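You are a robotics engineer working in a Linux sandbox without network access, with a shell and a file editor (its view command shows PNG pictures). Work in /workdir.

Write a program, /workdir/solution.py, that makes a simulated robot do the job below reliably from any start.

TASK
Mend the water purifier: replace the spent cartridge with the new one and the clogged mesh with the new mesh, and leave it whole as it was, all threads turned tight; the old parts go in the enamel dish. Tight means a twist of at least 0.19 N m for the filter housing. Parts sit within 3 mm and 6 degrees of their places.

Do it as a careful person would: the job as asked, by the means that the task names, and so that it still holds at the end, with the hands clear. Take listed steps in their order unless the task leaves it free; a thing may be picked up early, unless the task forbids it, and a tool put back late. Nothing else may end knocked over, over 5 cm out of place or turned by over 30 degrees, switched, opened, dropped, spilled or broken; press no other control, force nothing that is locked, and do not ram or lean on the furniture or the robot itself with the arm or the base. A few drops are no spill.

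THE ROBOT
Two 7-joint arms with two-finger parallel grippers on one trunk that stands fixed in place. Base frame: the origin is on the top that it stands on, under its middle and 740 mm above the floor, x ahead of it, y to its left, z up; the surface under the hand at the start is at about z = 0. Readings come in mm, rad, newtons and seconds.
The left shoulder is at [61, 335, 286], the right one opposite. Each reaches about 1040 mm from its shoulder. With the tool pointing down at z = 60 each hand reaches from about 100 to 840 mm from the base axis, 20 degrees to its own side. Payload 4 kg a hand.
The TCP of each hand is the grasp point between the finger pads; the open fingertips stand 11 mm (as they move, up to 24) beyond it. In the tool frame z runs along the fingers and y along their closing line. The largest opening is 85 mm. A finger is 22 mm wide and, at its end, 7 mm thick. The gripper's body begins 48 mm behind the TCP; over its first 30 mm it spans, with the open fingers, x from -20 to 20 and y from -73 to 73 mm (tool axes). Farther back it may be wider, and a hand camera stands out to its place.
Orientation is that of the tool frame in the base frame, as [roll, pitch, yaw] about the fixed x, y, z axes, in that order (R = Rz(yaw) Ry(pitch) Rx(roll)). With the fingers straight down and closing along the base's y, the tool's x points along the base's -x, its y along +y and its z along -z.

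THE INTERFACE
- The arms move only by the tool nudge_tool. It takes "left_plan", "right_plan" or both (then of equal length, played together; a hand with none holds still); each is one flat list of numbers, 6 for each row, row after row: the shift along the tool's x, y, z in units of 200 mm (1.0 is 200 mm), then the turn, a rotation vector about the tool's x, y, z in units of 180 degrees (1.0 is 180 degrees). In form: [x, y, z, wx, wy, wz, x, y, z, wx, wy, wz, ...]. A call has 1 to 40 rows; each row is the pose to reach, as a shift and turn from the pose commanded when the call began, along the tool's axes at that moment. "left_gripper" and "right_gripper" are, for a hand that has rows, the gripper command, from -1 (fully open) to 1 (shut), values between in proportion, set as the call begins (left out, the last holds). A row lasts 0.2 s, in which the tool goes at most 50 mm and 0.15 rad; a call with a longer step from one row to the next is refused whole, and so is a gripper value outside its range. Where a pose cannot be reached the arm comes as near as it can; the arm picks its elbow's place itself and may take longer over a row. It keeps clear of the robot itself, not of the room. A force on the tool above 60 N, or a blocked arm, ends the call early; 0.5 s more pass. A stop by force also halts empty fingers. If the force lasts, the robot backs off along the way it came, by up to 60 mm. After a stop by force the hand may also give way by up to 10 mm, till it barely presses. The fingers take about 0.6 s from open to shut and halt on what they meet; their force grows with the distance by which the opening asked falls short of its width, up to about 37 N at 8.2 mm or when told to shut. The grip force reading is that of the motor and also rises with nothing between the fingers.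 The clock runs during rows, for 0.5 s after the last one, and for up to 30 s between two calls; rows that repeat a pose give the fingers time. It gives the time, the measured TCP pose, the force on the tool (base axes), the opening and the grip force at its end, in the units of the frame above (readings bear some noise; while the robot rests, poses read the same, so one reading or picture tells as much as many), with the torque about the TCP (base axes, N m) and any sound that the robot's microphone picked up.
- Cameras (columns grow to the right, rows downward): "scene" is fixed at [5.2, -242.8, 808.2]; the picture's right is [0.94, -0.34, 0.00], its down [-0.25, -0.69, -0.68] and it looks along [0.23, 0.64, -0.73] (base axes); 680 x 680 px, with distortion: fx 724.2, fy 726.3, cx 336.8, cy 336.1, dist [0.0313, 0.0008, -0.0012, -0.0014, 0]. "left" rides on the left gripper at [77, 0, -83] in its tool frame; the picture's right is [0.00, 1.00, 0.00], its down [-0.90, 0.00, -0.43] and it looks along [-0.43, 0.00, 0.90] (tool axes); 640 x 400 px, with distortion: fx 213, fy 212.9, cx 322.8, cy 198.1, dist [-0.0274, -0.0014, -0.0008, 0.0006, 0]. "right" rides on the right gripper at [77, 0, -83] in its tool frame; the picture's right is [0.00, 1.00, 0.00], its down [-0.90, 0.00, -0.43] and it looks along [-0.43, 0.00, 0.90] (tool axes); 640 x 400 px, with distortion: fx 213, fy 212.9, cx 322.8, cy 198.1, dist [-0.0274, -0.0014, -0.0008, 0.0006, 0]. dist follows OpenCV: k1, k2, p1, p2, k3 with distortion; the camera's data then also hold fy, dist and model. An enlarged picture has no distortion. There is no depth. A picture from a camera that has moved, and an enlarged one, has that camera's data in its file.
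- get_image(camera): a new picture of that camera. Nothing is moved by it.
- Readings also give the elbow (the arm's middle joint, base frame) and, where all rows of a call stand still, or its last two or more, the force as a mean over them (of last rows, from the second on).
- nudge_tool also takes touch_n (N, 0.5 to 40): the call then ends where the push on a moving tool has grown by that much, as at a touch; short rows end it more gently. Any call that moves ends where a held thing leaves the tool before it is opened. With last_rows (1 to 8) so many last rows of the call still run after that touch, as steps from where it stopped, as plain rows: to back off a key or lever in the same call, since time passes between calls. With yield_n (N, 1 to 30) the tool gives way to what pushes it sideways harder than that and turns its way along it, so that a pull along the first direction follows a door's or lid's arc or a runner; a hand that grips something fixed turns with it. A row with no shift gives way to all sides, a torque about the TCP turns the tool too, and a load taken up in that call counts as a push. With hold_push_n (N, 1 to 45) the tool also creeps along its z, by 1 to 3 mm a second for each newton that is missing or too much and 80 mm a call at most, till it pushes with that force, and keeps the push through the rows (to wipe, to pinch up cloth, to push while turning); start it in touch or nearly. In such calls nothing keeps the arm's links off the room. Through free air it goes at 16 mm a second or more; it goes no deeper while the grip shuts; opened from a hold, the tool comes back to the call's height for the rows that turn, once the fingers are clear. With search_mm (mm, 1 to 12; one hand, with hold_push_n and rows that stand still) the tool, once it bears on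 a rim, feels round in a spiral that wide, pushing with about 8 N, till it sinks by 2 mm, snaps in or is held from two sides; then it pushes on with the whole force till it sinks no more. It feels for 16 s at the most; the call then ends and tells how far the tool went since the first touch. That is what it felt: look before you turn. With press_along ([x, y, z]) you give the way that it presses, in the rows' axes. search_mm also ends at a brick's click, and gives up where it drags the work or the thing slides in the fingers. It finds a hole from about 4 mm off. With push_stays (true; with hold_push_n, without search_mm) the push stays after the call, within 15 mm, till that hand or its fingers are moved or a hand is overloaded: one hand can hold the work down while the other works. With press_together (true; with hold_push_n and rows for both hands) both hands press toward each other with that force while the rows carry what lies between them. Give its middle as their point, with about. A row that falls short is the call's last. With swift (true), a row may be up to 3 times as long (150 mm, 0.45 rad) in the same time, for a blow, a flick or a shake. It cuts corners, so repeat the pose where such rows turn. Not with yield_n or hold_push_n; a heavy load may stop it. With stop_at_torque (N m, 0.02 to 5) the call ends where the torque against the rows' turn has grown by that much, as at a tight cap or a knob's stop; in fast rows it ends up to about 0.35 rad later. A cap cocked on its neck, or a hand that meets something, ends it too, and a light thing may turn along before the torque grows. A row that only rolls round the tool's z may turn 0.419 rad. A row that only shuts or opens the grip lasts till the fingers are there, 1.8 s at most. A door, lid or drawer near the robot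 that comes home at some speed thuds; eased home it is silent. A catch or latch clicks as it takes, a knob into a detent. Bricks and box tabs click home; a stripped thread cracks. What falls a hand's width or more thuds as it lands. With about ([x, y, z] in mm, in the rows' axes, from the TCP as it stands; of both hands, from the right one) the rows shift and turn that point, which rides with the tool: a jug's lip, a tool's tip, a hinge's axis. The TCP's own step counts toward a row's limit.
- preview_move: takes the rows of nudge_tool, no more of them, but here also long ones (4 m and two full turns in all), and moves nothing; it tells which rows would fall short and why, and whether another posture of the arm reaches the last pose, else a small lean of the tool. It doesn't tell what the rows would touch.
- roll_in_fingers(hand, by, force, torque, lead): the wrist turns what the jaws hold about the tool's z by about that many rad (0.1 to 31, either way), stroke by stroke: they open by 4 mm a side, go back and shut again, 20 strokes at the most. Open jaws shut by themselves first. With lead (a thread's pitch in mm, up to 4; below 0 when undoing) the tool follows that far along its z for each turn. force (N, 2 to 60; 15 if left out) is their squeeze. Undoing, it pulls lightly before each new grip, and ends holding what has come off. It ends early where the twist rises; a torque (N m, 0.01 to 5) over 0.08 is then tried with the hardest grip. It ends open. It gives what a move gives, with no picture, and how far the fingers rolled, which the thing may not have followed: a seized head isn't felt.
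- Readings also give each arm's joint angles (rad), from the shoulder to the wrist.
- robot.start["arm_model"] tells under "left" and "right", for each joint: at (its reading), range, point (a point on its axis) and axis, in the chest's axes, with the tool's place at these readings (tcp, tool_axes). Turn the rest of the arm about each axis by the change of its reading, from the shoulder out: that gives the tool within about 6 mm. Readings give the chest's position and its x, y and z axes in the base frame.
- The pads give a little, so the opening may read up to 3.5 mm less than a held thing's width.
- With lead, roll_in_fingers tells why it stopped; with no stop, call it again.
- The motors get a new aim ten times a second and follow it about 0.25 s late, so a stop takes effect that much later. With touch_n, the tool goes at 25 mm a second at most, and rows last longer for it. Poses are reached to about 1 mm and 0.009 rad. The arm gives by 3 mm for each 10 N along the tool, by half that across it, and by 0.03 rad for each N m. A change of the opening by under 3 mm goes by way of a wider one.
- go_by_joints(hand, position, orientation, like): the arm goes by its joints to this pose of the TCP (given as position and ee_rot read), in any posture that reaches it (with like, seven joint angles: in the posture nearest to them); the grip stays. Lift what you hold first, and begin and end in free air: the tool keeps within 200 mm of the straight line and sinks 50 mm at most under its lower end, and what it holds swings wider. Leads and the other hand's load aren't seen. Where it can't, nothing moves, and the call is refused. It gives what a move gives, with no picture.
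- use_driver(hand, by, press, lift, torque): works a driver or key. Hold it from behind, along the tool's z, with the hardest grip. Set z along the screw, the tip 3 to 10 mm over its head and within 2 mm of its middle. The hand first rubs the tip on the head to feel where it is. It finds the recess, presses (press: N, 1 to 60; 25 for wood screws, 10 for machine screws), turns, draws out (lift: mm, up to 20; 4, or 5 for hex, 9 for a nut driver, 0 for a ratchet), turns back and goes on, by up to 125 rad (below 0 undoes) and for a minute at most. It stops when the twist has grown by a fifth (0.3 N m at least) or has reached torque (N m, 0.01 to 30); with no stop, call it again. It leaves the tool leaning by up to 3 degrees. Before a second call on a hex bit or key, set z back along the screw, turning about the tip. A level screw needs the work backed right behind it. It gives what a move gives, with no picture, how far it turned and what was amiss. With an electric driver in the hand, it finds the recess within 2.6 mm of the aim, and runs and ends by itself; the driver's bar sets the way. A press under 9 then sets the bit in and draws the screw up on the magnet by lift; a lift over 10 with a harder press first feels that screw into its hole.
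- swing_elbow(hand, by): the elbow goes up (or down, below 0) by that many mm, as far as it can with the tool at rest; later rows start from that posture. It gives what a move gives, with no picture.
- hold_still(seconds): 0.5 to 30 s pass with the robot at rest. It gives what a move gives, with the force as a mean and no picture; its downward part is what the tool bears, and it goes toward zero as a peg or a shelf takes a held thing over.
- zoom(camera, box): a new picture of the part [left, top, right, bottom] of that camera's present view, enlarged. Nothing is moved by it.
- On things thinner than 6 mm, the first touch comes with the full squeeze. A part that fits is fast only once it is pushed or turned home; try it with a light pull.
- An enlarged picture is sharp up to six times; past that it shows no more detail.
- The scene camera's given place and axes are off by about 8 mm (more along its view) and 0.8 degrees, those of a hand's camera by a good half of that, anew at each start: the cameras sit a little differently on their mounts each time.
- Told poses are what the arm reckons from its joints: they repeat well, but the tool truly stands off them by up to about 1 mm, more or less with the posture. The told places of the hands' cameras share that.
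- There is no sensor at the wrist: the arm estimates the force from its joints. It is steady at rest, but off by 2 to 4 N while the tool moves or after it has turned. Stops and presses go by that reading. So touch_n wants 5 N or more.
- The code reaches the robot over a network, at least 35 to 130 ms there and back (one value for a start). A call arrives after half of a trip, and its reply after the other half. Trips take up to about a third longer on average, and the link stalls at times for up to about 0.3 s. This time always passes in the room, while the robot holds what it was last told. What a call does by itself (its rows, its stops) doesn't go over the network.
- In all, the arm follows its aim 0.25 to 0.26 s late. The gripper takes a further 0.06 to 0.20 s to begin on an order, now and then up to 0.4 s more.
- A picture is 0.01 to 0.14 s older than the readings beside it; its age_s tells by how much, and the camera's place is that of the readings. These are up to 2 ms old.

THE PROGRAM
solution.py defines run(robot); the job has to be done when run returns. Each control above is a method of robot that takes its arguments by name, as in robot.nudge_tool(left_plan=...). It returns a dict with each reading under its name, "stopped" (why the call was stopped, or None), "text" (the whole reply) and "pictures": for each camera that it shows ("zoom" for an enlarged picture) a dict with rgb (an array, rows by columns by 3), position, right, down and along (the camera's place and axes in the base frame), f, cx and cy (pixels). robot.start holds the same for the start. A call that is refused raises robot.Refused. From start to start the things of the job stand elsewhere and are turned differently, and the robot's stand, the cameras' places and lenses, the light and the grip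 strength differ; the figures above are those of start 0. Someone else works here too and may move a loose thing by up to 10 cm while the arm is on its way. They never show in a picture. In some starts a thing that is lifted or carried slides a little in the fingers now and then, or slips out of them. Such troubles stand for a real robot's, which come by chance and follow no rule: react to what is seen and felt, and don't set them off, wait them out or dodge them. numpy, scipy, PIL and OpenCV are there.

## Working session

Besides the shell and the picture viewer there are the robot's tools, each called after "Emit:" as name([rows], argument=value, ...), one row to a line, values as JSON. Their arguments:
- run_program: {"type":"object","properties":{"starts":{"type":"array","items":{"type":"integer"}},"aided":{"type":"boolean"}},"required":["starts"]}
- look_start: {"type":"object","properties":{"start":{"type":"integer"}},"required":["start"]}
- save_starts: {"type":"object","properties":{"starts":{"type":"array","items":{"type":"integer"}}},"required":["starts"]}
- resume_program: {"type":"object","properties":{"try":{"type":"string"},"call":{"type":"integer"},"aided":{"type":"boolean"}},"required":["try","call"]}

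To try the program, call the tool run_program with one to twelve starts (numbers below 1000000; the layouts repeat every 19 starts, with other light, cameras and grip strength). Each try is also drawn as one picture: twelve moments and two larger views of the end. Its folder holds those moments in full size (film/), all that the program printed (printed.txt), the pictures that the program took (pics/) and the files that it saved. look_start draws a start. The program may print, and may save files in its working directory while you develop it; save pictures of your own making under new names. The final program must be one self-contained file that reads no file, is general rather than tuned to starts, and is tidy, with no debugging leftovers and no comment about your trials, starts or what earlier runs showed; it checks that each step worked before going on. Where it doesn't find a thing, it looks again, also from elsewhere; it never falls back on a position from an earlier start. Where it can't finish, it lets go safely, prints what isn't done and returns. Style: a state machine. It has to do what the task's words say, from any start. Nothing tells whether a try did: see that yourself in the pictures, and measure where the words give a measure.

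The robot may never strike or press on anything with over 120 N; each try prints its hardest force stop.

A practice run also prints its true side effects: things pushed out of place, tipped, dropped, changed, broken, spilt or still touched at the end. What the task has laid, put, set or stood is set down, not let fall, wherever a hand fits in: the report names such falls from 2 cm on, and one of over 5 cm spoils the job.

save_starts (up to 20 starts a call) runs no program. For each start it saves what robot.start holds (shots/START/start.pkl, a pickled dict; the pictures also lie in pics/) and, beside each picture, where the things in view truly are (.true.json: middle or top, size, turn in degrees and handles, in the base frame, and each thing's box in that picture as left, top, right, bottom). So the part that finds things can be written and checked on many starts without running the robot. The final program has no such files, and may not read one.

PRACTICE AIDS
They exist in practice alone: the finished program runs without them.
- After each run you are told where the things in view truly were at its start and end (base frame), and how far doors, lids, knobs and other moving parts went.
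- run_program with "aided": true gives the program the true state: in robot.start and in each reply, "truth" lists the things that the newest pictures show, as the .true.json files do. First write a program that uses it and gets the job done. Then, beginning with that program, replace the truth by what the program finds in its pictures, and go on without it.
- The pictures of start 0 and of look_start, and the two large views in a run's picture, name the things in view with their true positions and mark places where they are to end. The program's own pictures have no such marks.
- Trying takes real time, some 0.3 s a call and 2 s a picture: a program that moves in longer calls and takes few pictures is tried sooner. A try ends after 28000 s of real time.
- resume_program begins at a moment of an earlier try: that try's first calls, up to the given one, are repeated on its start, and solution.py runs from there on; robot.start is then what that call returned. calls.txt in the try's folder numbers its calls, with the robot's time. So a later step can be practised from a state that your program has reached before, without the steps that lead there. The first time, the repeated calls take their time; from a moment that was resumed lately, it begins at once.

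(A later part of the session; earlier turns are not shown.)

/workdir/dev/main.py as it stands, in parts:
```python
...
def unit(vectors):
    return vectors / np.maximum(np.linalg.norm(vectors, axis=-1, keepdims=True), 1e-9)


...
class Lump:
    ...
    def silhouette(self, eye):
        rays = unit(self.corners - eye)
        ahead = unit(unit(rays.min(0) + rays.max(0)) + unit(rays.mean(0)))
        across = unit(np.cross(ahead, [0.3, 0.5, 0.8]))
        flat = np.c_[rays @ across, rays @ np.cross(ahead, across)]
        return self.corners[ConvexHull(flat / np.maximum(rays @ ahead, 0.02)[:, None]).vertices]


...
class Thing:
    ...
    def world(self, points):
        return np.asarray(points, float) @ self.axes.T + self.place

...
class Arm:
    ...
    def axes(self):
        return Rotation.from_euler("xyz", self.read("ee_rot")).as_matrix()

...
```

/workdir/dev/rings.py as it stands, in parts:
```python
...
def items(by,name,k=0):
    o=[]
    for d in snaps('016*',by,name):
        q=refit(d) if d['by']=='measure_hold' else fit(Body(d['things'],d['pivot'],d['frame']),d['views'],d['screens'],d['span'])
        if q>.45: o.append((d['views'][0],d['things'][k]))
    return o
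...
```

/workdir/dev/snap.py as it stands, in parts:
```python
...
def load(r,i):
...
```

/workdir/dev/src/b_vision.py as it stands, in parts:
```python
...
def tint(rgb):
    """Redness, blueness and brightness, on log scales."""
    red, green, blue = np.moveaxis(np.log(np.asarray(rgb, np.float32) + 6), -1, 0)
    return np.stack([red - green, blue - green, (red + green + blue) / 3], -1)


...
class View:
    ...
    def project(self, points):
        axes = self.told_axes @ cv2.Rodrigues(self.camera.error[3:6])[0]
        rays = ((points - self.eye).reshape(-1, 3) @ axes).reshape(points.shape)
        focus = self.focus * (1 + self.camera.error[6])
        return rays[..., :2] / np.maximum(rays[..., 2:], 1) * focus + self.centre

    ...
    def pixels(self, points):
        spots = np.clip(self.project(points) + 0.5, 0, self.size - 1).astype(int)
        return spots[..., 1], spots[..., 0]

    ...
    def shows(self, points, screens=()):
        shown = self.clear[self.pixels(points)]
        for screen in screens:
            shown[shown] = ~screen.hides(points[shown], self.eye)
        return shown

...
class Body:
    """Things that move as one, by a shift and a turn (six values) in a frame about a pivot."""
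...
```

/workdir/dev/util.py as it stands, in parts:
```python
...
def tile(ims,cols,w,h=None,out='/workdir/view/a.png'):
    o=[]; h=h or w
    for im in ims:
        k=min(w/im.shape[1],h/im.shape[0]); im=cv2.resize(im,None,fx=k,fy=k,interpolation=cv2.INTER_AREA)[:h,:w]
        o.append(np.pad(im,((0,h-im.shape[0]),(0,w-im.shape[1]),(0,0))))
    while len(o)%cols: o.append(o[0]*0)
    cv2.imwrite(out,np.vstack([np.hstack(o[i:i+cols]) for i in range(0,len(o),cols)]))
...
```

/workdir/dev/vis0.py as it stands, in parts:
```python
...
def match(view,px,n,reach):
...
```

Emit:
run_program(starts=[104,105,106,107], aided=true)

```text
start 104: the program ran to its end; ended at 464 s after 246 calls; force stops 0; side effects: none; picture: runs/018_start104/film.png
truly, at the start (base frame, mm): purifier foot middle [189.0, 105.0, 56.0], turned -150.0 degrees; cartridge middle [261.0, -32.0, 51.0], turned 90.0 degrees; mesh middle [112.0, -169.0, 44.0], turned -171.0 degrees; filter housing middle [205.0, 116.0, 92.0], turned -150.0 degrees; enamel dish top [415.0, 215.0, 4.0], turned -154.0 degrees; water purifier leaflet middle [431.0, -95.0, 133.0], turned -137.0 degrees; enamel dish middle [415.0, 215.0, 15.0], turned -154.0 degrees
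truly, at the end (base frame, mm): purifier foot middle [190.0, 105.0, 56.0], turned -150.0 degrees; cartridge middle [261.0, -32.0, 51.0], turned 90.0 degrees; mesh middle [112.0, -169.0, 44.0], turned -171.0 degrees; filter housing middle [206.0, 117.0, 101.0], turned -132.0 degrees; enamel dish top [415.0, 215.0, 4.0], turned -154.0 degrees; enamel dish middle [415.0, 215.0, 15.0], turned -154.0 degrees; water purifier leaflet middle [431.0, -95.0, 133.0], turned -137.0 degrees

start 105: the program ran to its end; ended at 655 s after 387 calls; force stops 0; side effects: none; picture: runs/018_start105/film.png
truly, at the start (base frame, mm): purifier foot middle [202.0, 118.0, 56.0], turned -89.0 degrees; cartridge middle [153.0, -277.0, 51.0], turned 119.0 degrees; mesh middle [227.0, -92.0, 44.0], turned 115.0 degrees; filter housing middle [201.0, 138.0, 92.0], turned -89.0 degrees; enamel dish top [281.0, 336.0, 4.0], turned -93.0 degrees; water purifier leaflet middle [503.0, 81.0, 133.0], turned -95.0 degrees; blue tray middle [235.0, -100.0, 6.0], turned -87.0 degrees; enamel dish middle [281.0, 336.0, 15.0], turned -93.0 degrees
truly, at the end (base frame, mm): purifier foot middle [202.0, 118.0, 56.0], turned -89.0 degrees; cartridge middle [106.0, -255.0, 19.0], turned 61.0 degrees; mesh middle [227.0, -92.0, 44.0], turned 115.0 degrees; retainer middle [75.0, 138.0, 9.0], turned -24.0 degrees; filter housing middle [344.0, 155.0, 62.0], turned 179.0 degrees; spent cartridge middle [284.0, 377.0, 55.0], turned -101.0 degrees; clogged mesh middle [279.0, 296.0, 44.0], turned -180.0 degrees; enamel dish top [281.0, 336.0, 4.0], turned -93.0 degrees; blue tray middle [235.0, -100.0, 6.0], turned -87.0 degrees; water purifier leaflet middle [503.0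, 81.0, 133.0], turned -95.0 degrees

start 106: the program ran to its end; ended at 471 s after 242 calls; force stops 0; side effects: none; picture: runs/018_start106/film.png
truly, at the start (base frame, mm): purifier foot middle [307.0, 116.0, 56.0], turned -118.0 degrees; cartridge middle [232.0, -70.0, 55.0], turned -71.0 degrees; mesh middle [142.0, -52.0, 44.0], turned 137.0 degrees; filter housing middle [315.0, 135.0, 92.0], turned -118.0 degrees; enamel dish top [452.0, 299.0, 4.0], turned -131.0 degrees; water purifier leaflet middle [450.0, -72.0, 133.0], turned -137.0 degrees; enamel dish middle [452.0, 299.0, 15.0], turned -131.0 degrees; blue tray middle [179.0, -53.0, 6.0], turned -138.0 degrees
truly, at the end (base frame, mm): purifier foot middle [307.0, 116.0, 56.0], turned -118.0 degrees; cartridge middle [232.0, -70.0, 55.0], turned -71.0 degrees; mesh middle [142.0, -52.0, 44.0], turned 137.0 degrees; filter housing middle [315.0, 135.0, 101.0], turned -96.0 degrees; enamel dish top [452.0, 299.0, 4.0], turned -131.0 degrees; enamel dish middle [452.0, 299.0, 15.0], turned -131.0 degrees; blue tray middle [179.0, -53.0, 6.0], turned -138.0 degrees; water purifier leaflet middle [450.0, -72.0, 133.0], turned -137.0 degrees

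start 107: the program ran to its end; ended at 720 s after 359 calls; force stops 0; side effects: none; picture: runs/018_start107/film.png
truly, at the start (base frame, mm): purifier foot middle [244.0, 47.0, 56.0], turned -151.0 degrees; cartridge middle [60.0, -129.0, 55.0], turned -128.0 degrees; mesh middle [20.0, -231.0, 40.0], turned 26.0 degrees; filter housing middle [261.0, 58.0, 92.0], turned -151.0 degrees; enamel dish top [390.0, 229.0, 4.0], turned -140.0 degrees; water purifier leaflet middle [422.0, -115.0, 133.0], turned -139.0 degrees; enamel dish middle [390.0, 229.0, 15.0], turned -140.0 degrees; blue tray middle [99.0, -106.0, 6.0], turned -135.0 degrees
truly, at the end (base frame, mm): purifier foot middle [245.0, 48.0, 56.0], turned -151.0 degrees; cartridge middle [60.0, -129.0, 55.0], turned -128.0 degrees; mesh middle [20.0, -231.0, 40.0], turned 26.0 degrees; retainer middle [266.0, 313.0, 17.0], turned -106.0 degrees; filter housing middle [190.0, 202.0, 62.0], turned 149.0 degrees; spent cartridge middle [262.0, 59.0, 81.0], turned -155.0 degrees; clogged mesh middle [360.0, 203.0, 44.0], turned -117.0 degrees; enamel dish top [390.0, 229.0, 4.0], turned -140.0 degrees; enamel dish middle [390.0, 229.0, 15.0], turned -140.0 degrees; water purifier leaflet middle [422.0, -115.0, 133.0], turned -139.0 degrees
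```

```bash
cd /workdir; for s in 104 105 106 107; do echo "--- $s"; sed -n '/DROP/,$p' runs/018_start$s/log.txt | grep -E '!!|SEARCH|PLAN|END|CRASH|GIVE' | cut -c1-170 | head -22; done
```

```text
--- 104
  200 !! DROP filter housing off
  202 !! SETBACK the held thing left the tool
  220 s21 SEARCH 4 views to v022 q[0.29,0.22] 5s purifier [68.5,346.0,0.0] yaw44.9 err[-109.1,256.9,0.0] tilt0 yaw-150
  220 s22 SEARCH 4 views to v022 q[0.78,0.68] 1s filter housing [205.3,116.2,38.0] ax[0.000,0.000,1.000] err[-0.7,-0.8,-1.0] tilt0
  252 s23 SEARCH 10 views to v028 q[0.35,0.23] 14s purifier [-18.5,-586.7,0.0] yaw-44.1 err[-192.4,-703.8,0.0] tilt0 yaw-150
  278 s24 SEARCH 13 views to v031 q[0.35,0.23] 11s purifier [-18.5,-586.7,0.0] yaw-44.1 err[-192.4,-703.8,0.0] tilt0 yaw-150
  308 s29 SEARCH 4 views to v035 q[0.22,0.25] 4s purifier [427.3,356.0,0.0] yaw-145.2 err[222.3,237.6,0.0] tilt0 yaw-150
  337 s30 SEARCH 10 views to v041 q[0.26,0.28] 10s purifier [43.9,-636.0,0.0] yaw-55.9 err[-132.8,-756.2,0.0] tilt0 yaw-150
  362 s31 SEARCH 13 views to v044 q[0.26,0.28] 11s purifier [43.9,-636.0,0.0] yaw-55.9 err[-132.8,-756.2,0.0] tilt0 yaw-150
  392 s36 SEARCH 4 views to v048 q[0.22,0.20] 5s purifier [33.0,343.1,0.0] yaw8.9 err[-137.6,243.7,0.0] tilt0 yaw-150
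  422 s37 SEARCH 10 views to v054 q[0.34,0.23] 13s purifier [-18.7,-586.5,0.0] yaw-44.0 err[-192.6,-703.6,0.0] tilt0 yaw-150
  448 s38 SEARCH 13 views to v057 q[0.34,0.23] 12s purifier [-18.7,-586.5,0.0] yaw-44.0 err[-192.6,-703.6,0.0] tilt0 yaw-150
  448 == GIVE_UP filter housing (after call 243, real 677s cpu 128s 395MB)
  464 END ['the spent cartridge is not in the dish', 'the clogged mesh is not in the dish', 'the new cartridge is not fitted', 'the new mesh is not fitted', 'the filter h
--- 105
  228 !! DROP retainer off
  231 !! SETBACK the held thing left the tool
  250 s30 SEARCH 4 views to v030 q[0.69,0.51] 8s retainer [202.3,140.1,120.4] ax[-0.008,-0.008,1.000] err[1.2,2.0,-1.6] tilt0
  250 PLAN grip h12 lean0.0 cost4.2 [202.01,139.86,150.03,0.59,-0.01]
  276 PLAN deliver finalFalse tilt0.00 cost4.2 [76.97,139.90,29.65,1.57,-0.01]
  291 PLAN grip h71 lean0.0 cost0.5 [201.24,140.27,101.00,1.37,0.00]
  308 PLAN deliver finalTrue tilt0.00 cost0.5 [280.50,297.18,75.69,6.09,0.01]
  326 PLAN grip h82 lean-0.25 cost0.5 [202.60,140.07,112.00,1.37,-0.25]
  343 PLAN deliver finalTrue tilt0.00 cost0.4 [284.56,378.09,86.19,1.18,-0.25]
  359 PLAN grip h82 lean0.75 cost0.9 [153.46,-274.61,82.00,0.59,0.75]
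  376 !! DROP new cartridge
  379 !! SETBACK the held thing left the tool
  400 s76 SEARCH 3 views to v059 q[0.71,0.62] 4s new cartridge [150.5,-277.1,18.9] ax[-0.876,0.483,0.000] err[0.3,2.2,-0.1] tilt90
  400 !! SETBACK no grip on the new cartridge is within reach
  432 s81 SEARCH 3 views to v062 q[0.77,0.61] 3s new cartridge [150.9,-277.5,18.9] ax[-0.871,0.491,0.000] err[0.9,2.3,-0.1] tilt90
  432 !! SETBACK no grip on the new cartridge is within reach
  463 s86 SEARCH 3 views to v065 q[0.76,0.59] 4s new cartridge [150.6,-276.9,18.9] ax[-0.875,0.483,0.000] err[0.4,2.5,-0.1] tilt90
  463 !! SETBACK no grip on the new cartridge is within reach
  495 s91 SEARCH 3 views to v068 q[0.79,0.59] 3s new cartridge [151.0,-277.1,18.9] ax[-0.878,0.479,0.000] err[0.7,2.2,-0.1] tilt90
  495 !! SETBACK no grip on the new cartridge is within reach
  525 s96 SEARCH 3 views to v071 q[0.77,0.60] 3s new cartridge [151.0,-277.2,18.9] ax[-0.874,0.487,0.000] err[0.9,2.3,-0.1] tilt90
  525 !! SETBACK no grip on the new cartridge is within reach
--- 106
  205 !! DROP filter housing off
  207 !! SETBACK the held thing left the tool
  226 s23 SEARCH 4 views to v022 q[0.18,0.23] 6s purifier [135.2,37.2,0.0] yaw-34.8 err[-154.0,-88.1,0.0] tilt0 yaw-118
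  226 s24 SEARCH 4 views to v022 q[0.76,0.59] 1s filter housing [314.7,134.9,38.0] ax[0.000,0.000,1.000] err[-0.3,-0.1,-1.0] tilt0
  262 s25 SEARCH 10 views to v028 q[0.26,0.21] 13s purifier [-134.7,588.7,-0.0] yaw-140.5 err[-455.5,458.1,0.0] tilt0 yaw-118
  287 s26 SEARCH 13 views to v031 q[0.24,0.22] 10s purifier [-134.0,588.7,0.0] yaw86.3 err[-442.2,492.8,0.0] tilt0 yaw-118
  317 s32 SEARCH 4 views to v035 q[0.19,0.18] 6s purifier [112.7,19.4,0.0] yaw69.5 err[-189.7,-77.0,0.0] tilt0 yaw-118
  350 s33 SEARCH 10 views to v041 q[0.24,0.22] 8s purifier [-90.0,608.8,0.0] yaw52.4 err[-386.8,510.2,0.0] tilt0 yaw-118
  374 s34 SEARCH 13 views to v044 q[0.24,0.22] 11s purifier [-132.7,589.5,0.0] yaw-67.7 err[-429.7,455.9,0.0] tilt0 yaw-118
  399 s40 SEARCH 4 views to v048 q[0.18,0.19] 7s purifier [115.9,20.7,0.0] yaw-26.6 err[-172.1,-102.0,0.0] tilt0 yaw-118
  431 s41 SEARCH 10 views to v054 q[0.27,0.22] 11s purifier [-133.3,599.5,0.0] yaw-80.7 err[-434.6,464.2,0.0] tilt0 yaw-118
  455 s42 SEARCH 13 views to v057 q[0.25,0.21] 12s purifier [-135.6,592.4,0.0] yaw-67.5 err[-432.6,458.9,0.0] tilt0 yaw-118
  455 == GIVE_UP filter housing (after call 239, real 669s cpu 130s 370MB)
  471 END ['the spent cartridge is not in the dish', 'the clogged mesh is not in the dish', 'the new cartridge is not fitted', 'the new mesh is not fitted', 'the filter h
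--- 107
  221 !! DROP retainer off
  224 !! SETBACK the held thing left the tool
  238 s33 SEARCH 4 views to v030 q[0.64,0.78] 10s retainer [262.4,59.9,120.0] ax[0.000,0.000,-1.000] err[0.4,0.9,-20.0] tilt0
  238 PLAN grip h2.7 lean-2.0 cost12.2 [262.38,59.95,117.30,2.55,1.14]
  268 PLAN deliver finalFalse tilt1.00 cost9.0 [265.44,325.91,19.31,2.55,-1.00]
  301 s48 SEARCH 4 views to v041 q[0.71,0.58] 6s retainer [256.2,314.2,21.1] ax[0.834,-0.150,-0.531] err[-2.3,-0.1,-0.7] tilt122
  301 PLAN grip h71 lean0.0 cost0.2 [260.73,59.48,101.00,0.39,0.00]
  322 PLAN deliver finalTrue tilt0.00 cost0.2 [358.15,203.27,76.72,0.98,0.00]
  336 PLAN grip h82 lean0.25 cost0.2 [260.60,59.30,112.00,1.18,0.25]
  353 !! DROP spent cartridge
  356 !! SETBACK the held thing left the tool
  369 s72 SEARCH 4 views to v055 q[0.35,0.70] 7s spent cartridge [5.7,25.2,16.6] ax[0.684,-0.713,-0.157] err[-221.8,-69.8,-72.3] tilt0
  400 s73 SEARCH 10 views to v061 q[0.23,0.73] 29s spent cartridge [101.0,-182.8,18.9] ax[-0.788,-0.616,0.000] err[-200.8,-272.9,-62.1] tilt0
  443 s74 SEARCH 13 views to v064 q[0.22,0.74] 33s spent cartridge [100.9,-182.9,18.9] ax[-0.787,-0.617,0.000] err[-200.8,-273.1,-62.1] tilt0
  491 s83 SEARCH 4 views to v068 q[0.35,0.67] 8s spent cartridge [5.2,25.0,16.9] ax[0.684,-0.712,-0.158] err[-222.2,-70.0,-72.1] tilt0
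  524 s84 SEARCH 10 views to v074 q[0.22,0.71] 24s spent cartridge [99.5,-178.3,18.9] ax[-0.412,-0.911,0.000] err[-183.3,-283.4,-62.1] tilt0
  565 s85 SEARCH 13 views to v077 q[0.23,0.71] 30s spent cartridge [99.1,-178.4,18.9] ax[-0.412,-0.911,0.000] err[-183.7,-283.4,-62.1] tilt0
  613 s94 SEARCH 4 views to v081 q[0.40,0.44] 7s spent cartridge [11.6,39.0,18.9] ax[0.694,-0.720,0.000] err[-215.3,-56.4,-62.1] tilt0
  645 s95 SEARCH 10 views to v087 q[0.24,0.74] 26s spent cartridge [101.4,-182.4,18.9] ax[-0.787,-0.616,0.000] err[-200.4,-272.5,-62.1] tilt0
  687 s96 SEARCH 13 views to v090 q[0.23,0.75] 31s spent cartridge [101.5,-182.1,18.9] ax[-0.785,-0.620,0.000] err[-200.1,-272.4,-62.1] tilt0
  687 == GIVE_UP spent cartridge (after call 356, real 1054s cpu 270s 374MB)
  720 END ['the spent cartridge is not in the dish', 'the new cartridge is not fitted', 'the new mesh is not fitted', 'the retainer is not fitted', 'the filter housing is
```

```bash
cd /workdir/dev; cat > /tmp/m.py <<'E'
from snap import *
d=load('018_start107',72); ims=[]
for v in d['views']:
    c=v.project(np.array([262,59,70.])).astype(int); im=np.pad(v.rgb[:,:,::-1],((100,100),(100,100),(0,0))); ims.append(cv2.resize(im[c[1]:c[1]+200,c[0]:c[0]+200],None,fx=2,fy=2,interpolation=cv2.INTER_CUBIC))
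d=load('018_start105',76)
for v in d['views']: ims.append(v.rgb[:,120:520,::-1])
tile(ims,4,400)
E
python - < /tmp/m.py
```

```text
(no output)
```

View /workdir/view/a.png

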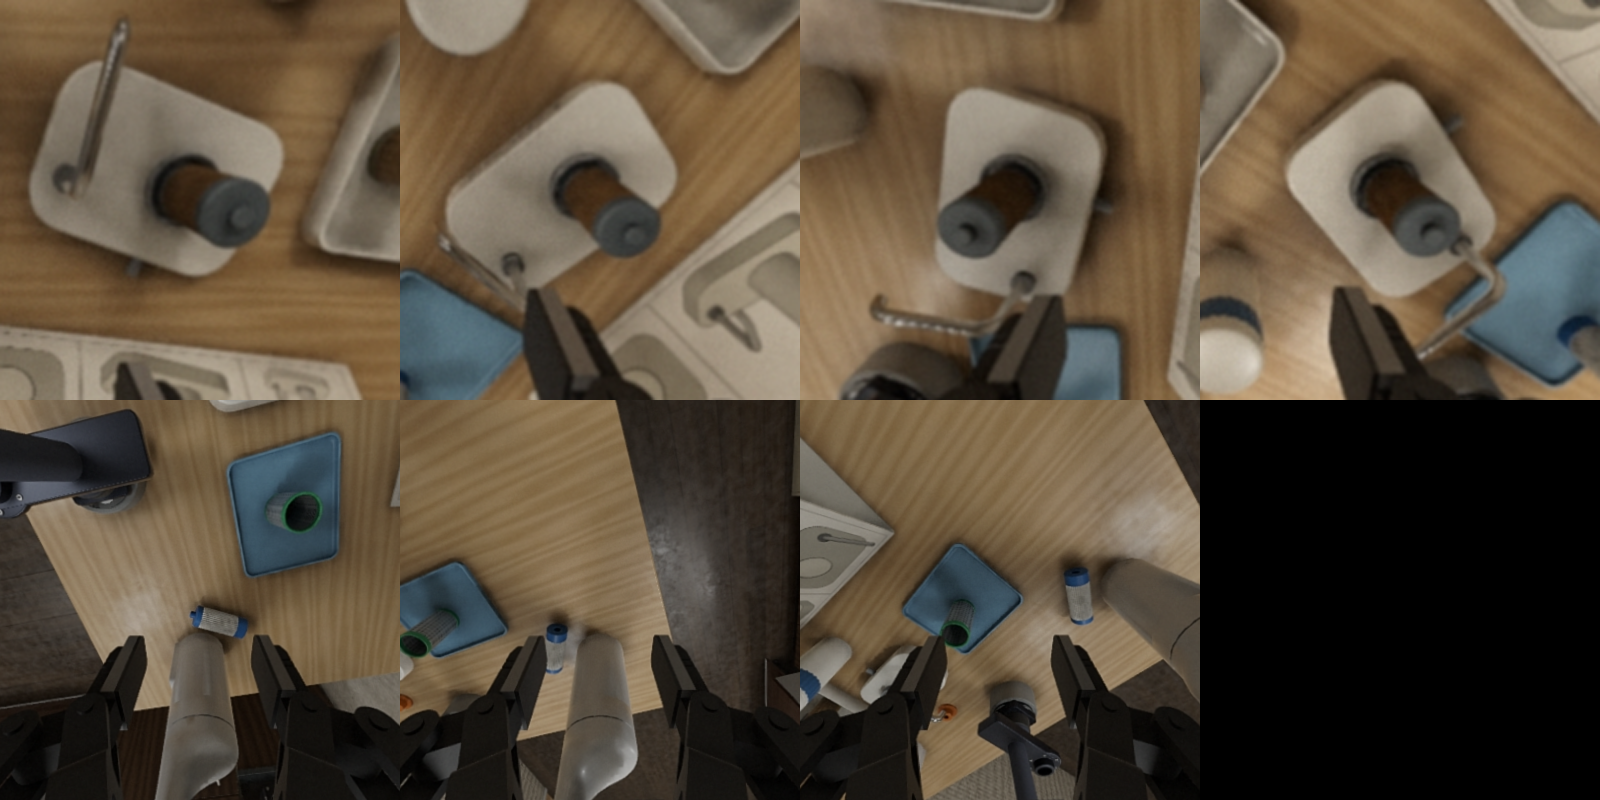

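```bash
cd /workdir/dev; cat > /tmp/m.py <<'E'
from snap import *
import re,collections
d=load('018_start105',76); d2=load('018_start107',73); ims=[]
for v in d['views'][::2]+d2['views'][1:5]:
    im=v.rgb[:,:,::-1].copy()
    for l in d['table'].stand.solids[:3]: cv2.polylines(im,[v.project(l.silhouette(v.eye)).astype(np.int32)],True,(0,255,255),1) if l.high[2]<300 else 0
    ims.append(im)
tile(ims,3,600,375)
out=collections.defaultdict(list)
for r in sorted(glob.glob('/workdir/runs/017_*')):
    for l in open(r+'/log.txt'):
        m=re.match(r'\s*(\d+) s(\d+) (measure|refresh|measure_purifier) v\d+ q(\S+)',l)
        if not m or float(m[4])<.55 or int(m[1])>640: continue
        d=load(r,int(m[2])); g=d['things']; v=d['views'][0]
        if not isinstance(g[-1],Part) and g[-1].name!='neck': continue
        fit(Body(g,d['pivot'],d['frame']),[v],d['screens'],d['span']); t=g[-1]
        for c,sp,n in t.paint:
            P=t.world(sp); N=n@t.axes.T; ok=((unit(v.eye-P)*N).sum(1)>.35)&v.shows(P+N,[s for s in d['screens'] if s is not t])
            for up in (0,1):
                k=ok&((n[:,2]>.5)==up); out[t.name,c,up]+=list(tint(cv2.GaussianBlur(v.rgb,(0,0),.6)[v.pixels(P[k])])-v.camera.cast)
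for k,a in sorted(out.items()):
    if len(a)<5: continue
    a=np.array(a); m=np.median(a,0); g=m[2]-(m[0]+m[1])/3
    print(k,len(a),'rgb',(np.exp([g+m[0],g,g+m[1]])-6).round(),'tint',m,'model',tint(k[1]),'sd',(np.percentile(a,84,0)-np.percentile(a,16,0))/2)
print(tint(WOOD),tint(WHITE),tint(TRAY_BLUE))
E
python - < /tmp/m.py
```

```text
('clogged mesh', (85, 85, 45), 0) 139 rgb [91. 73. 41.] tint [ 0.2  -0.52  4.26] model [ 0.   -0.58  4.32] sd [0.03 0.08 0.27]
('clogged mesh', (85, 85, 45), 1) 592 rgb [96. 78. 48.] tint [ 0.18 -0.45  4.35] model [ 0.   -0.58  4.32] sd [0.05 0.11 0.4 ]
('clogged mesh', (90, 68, 42), 0) 207 rgb [94. 62. 32.] tint [ 0.39 -0.57  4.15] model [ 0.26 -0.43  4.25] sd [0.03 0.07 0.22]
('filter housing', (48, 70, 95), 0) 312 rgb [52. 62. 69.] tint [-0.16  0.09  4.2 ] model [-0.34  0.28  4.31] sd [0.12 0.1  0.2 ]
('filter housing', (150, 128, 105), 0) 406 rgb [167. 140. 106.] tint [ 0.17 -0.26  4.95] model [ 0.15 -0.19  4.89] sd [0.05 0.07 0.24]
('filter housing', (190, 175, 158), 1) 1314 rgb [230. 206. 176.] tint [ 0.11 -0.16  5.34] model [ 0.08 -0.1   5.19] sd [0.01 0.02 0.15]
('neck', (100, 95, 92), 1) 171 rgb [100.  89.  74.] tint [ 0.11 -0.17  4.53] model [ 0.05 -0.03  4.62] sd [0.03 0.03 0.49]
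('new cartridge', (48, 88, 140), 0) 148 rgb [42. 58. 73.] tint [-0.28  0.21  4.14] model [-0.55  0.44  4.51] sd [0.18 0.1  0.25]
('new cartridge', (48, 88, 140), 1) 526 rgb [ 60.  92. 127.] tint [-0.4   0.3   4.55] model [-0.55  0.44  4.51] sd [0.15 0.07 0.26]
('new cartridge', (150, 128, 105), 0) 236 rgb [117.  97.  75.] tint [ 0.17 -0.25  4.61] model [ 0.15 -0.19  4.89] sd [0.03 0.05 0.24]
('new mesh', (48, 100, 52), 0) 182 rgb [57. 88. 49.] tint [-0.4  -0.55  4.23] model [-0.67 -0.6   4.24] sd [0.23 0.09 0.32]
('new mesh', (48, 100, 52), 1) 681 rgb [ 75. 112.  70.] tint [-0.37 -0.44  4.5 ] model [-0.67 -0.6   4.24] sd [0.19 0.11 0.32]
('new mesh', (100, 82, 62), 0) 295 rgb [112.  92.  71.] tint [ 0.18 -0.24  4.57] model [ 0.19 -0.26  4.45] sd [0.06 0.08 0.23]
('retainer', (200, 95, 35), 0) 144 rgb [131.  51.   9.] tint [ 0.88 -1.34  3.89] model [ 0.71 -0.9   4.55] sd [0.04 0.14 0.21]
('retainer', (200, 95, 35), 1) 2320 rgb [203. 102.  39.] tint [ 0.66 -0.86  4.61] model [ 0.71 -0.9   4.55] sd [0.1  0.24 0.3 ]
('spent cartridge', (90, 68, 42), 0) 173 rgb [73. 46. 23.] tint [ 0.41 -0.58  3.9 ] model [ 0.26 -0.43  4.25] sd [0.03 0.08 0.34]
('spent cartridge', (95, 115, 130), 0) 116 rgb [61. 58. 51.] tint [ 0.05 -0.12  4.14] model [-0.18  0.12  4.77] sd [0.04 0.04 0.29]
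('spent cartridge', (95, 115, 130), 1) 581 rgb [86. 83. 76.] tint [ 0.02 -0.08  4.47] model [-0.18  0.12  4.77] sd [0.02 0.02 0.21]
[ 0.28 -0.44  4.89] [ 0.08 -0.1   5.19] [-0.24  0.09  4.9 ]
```

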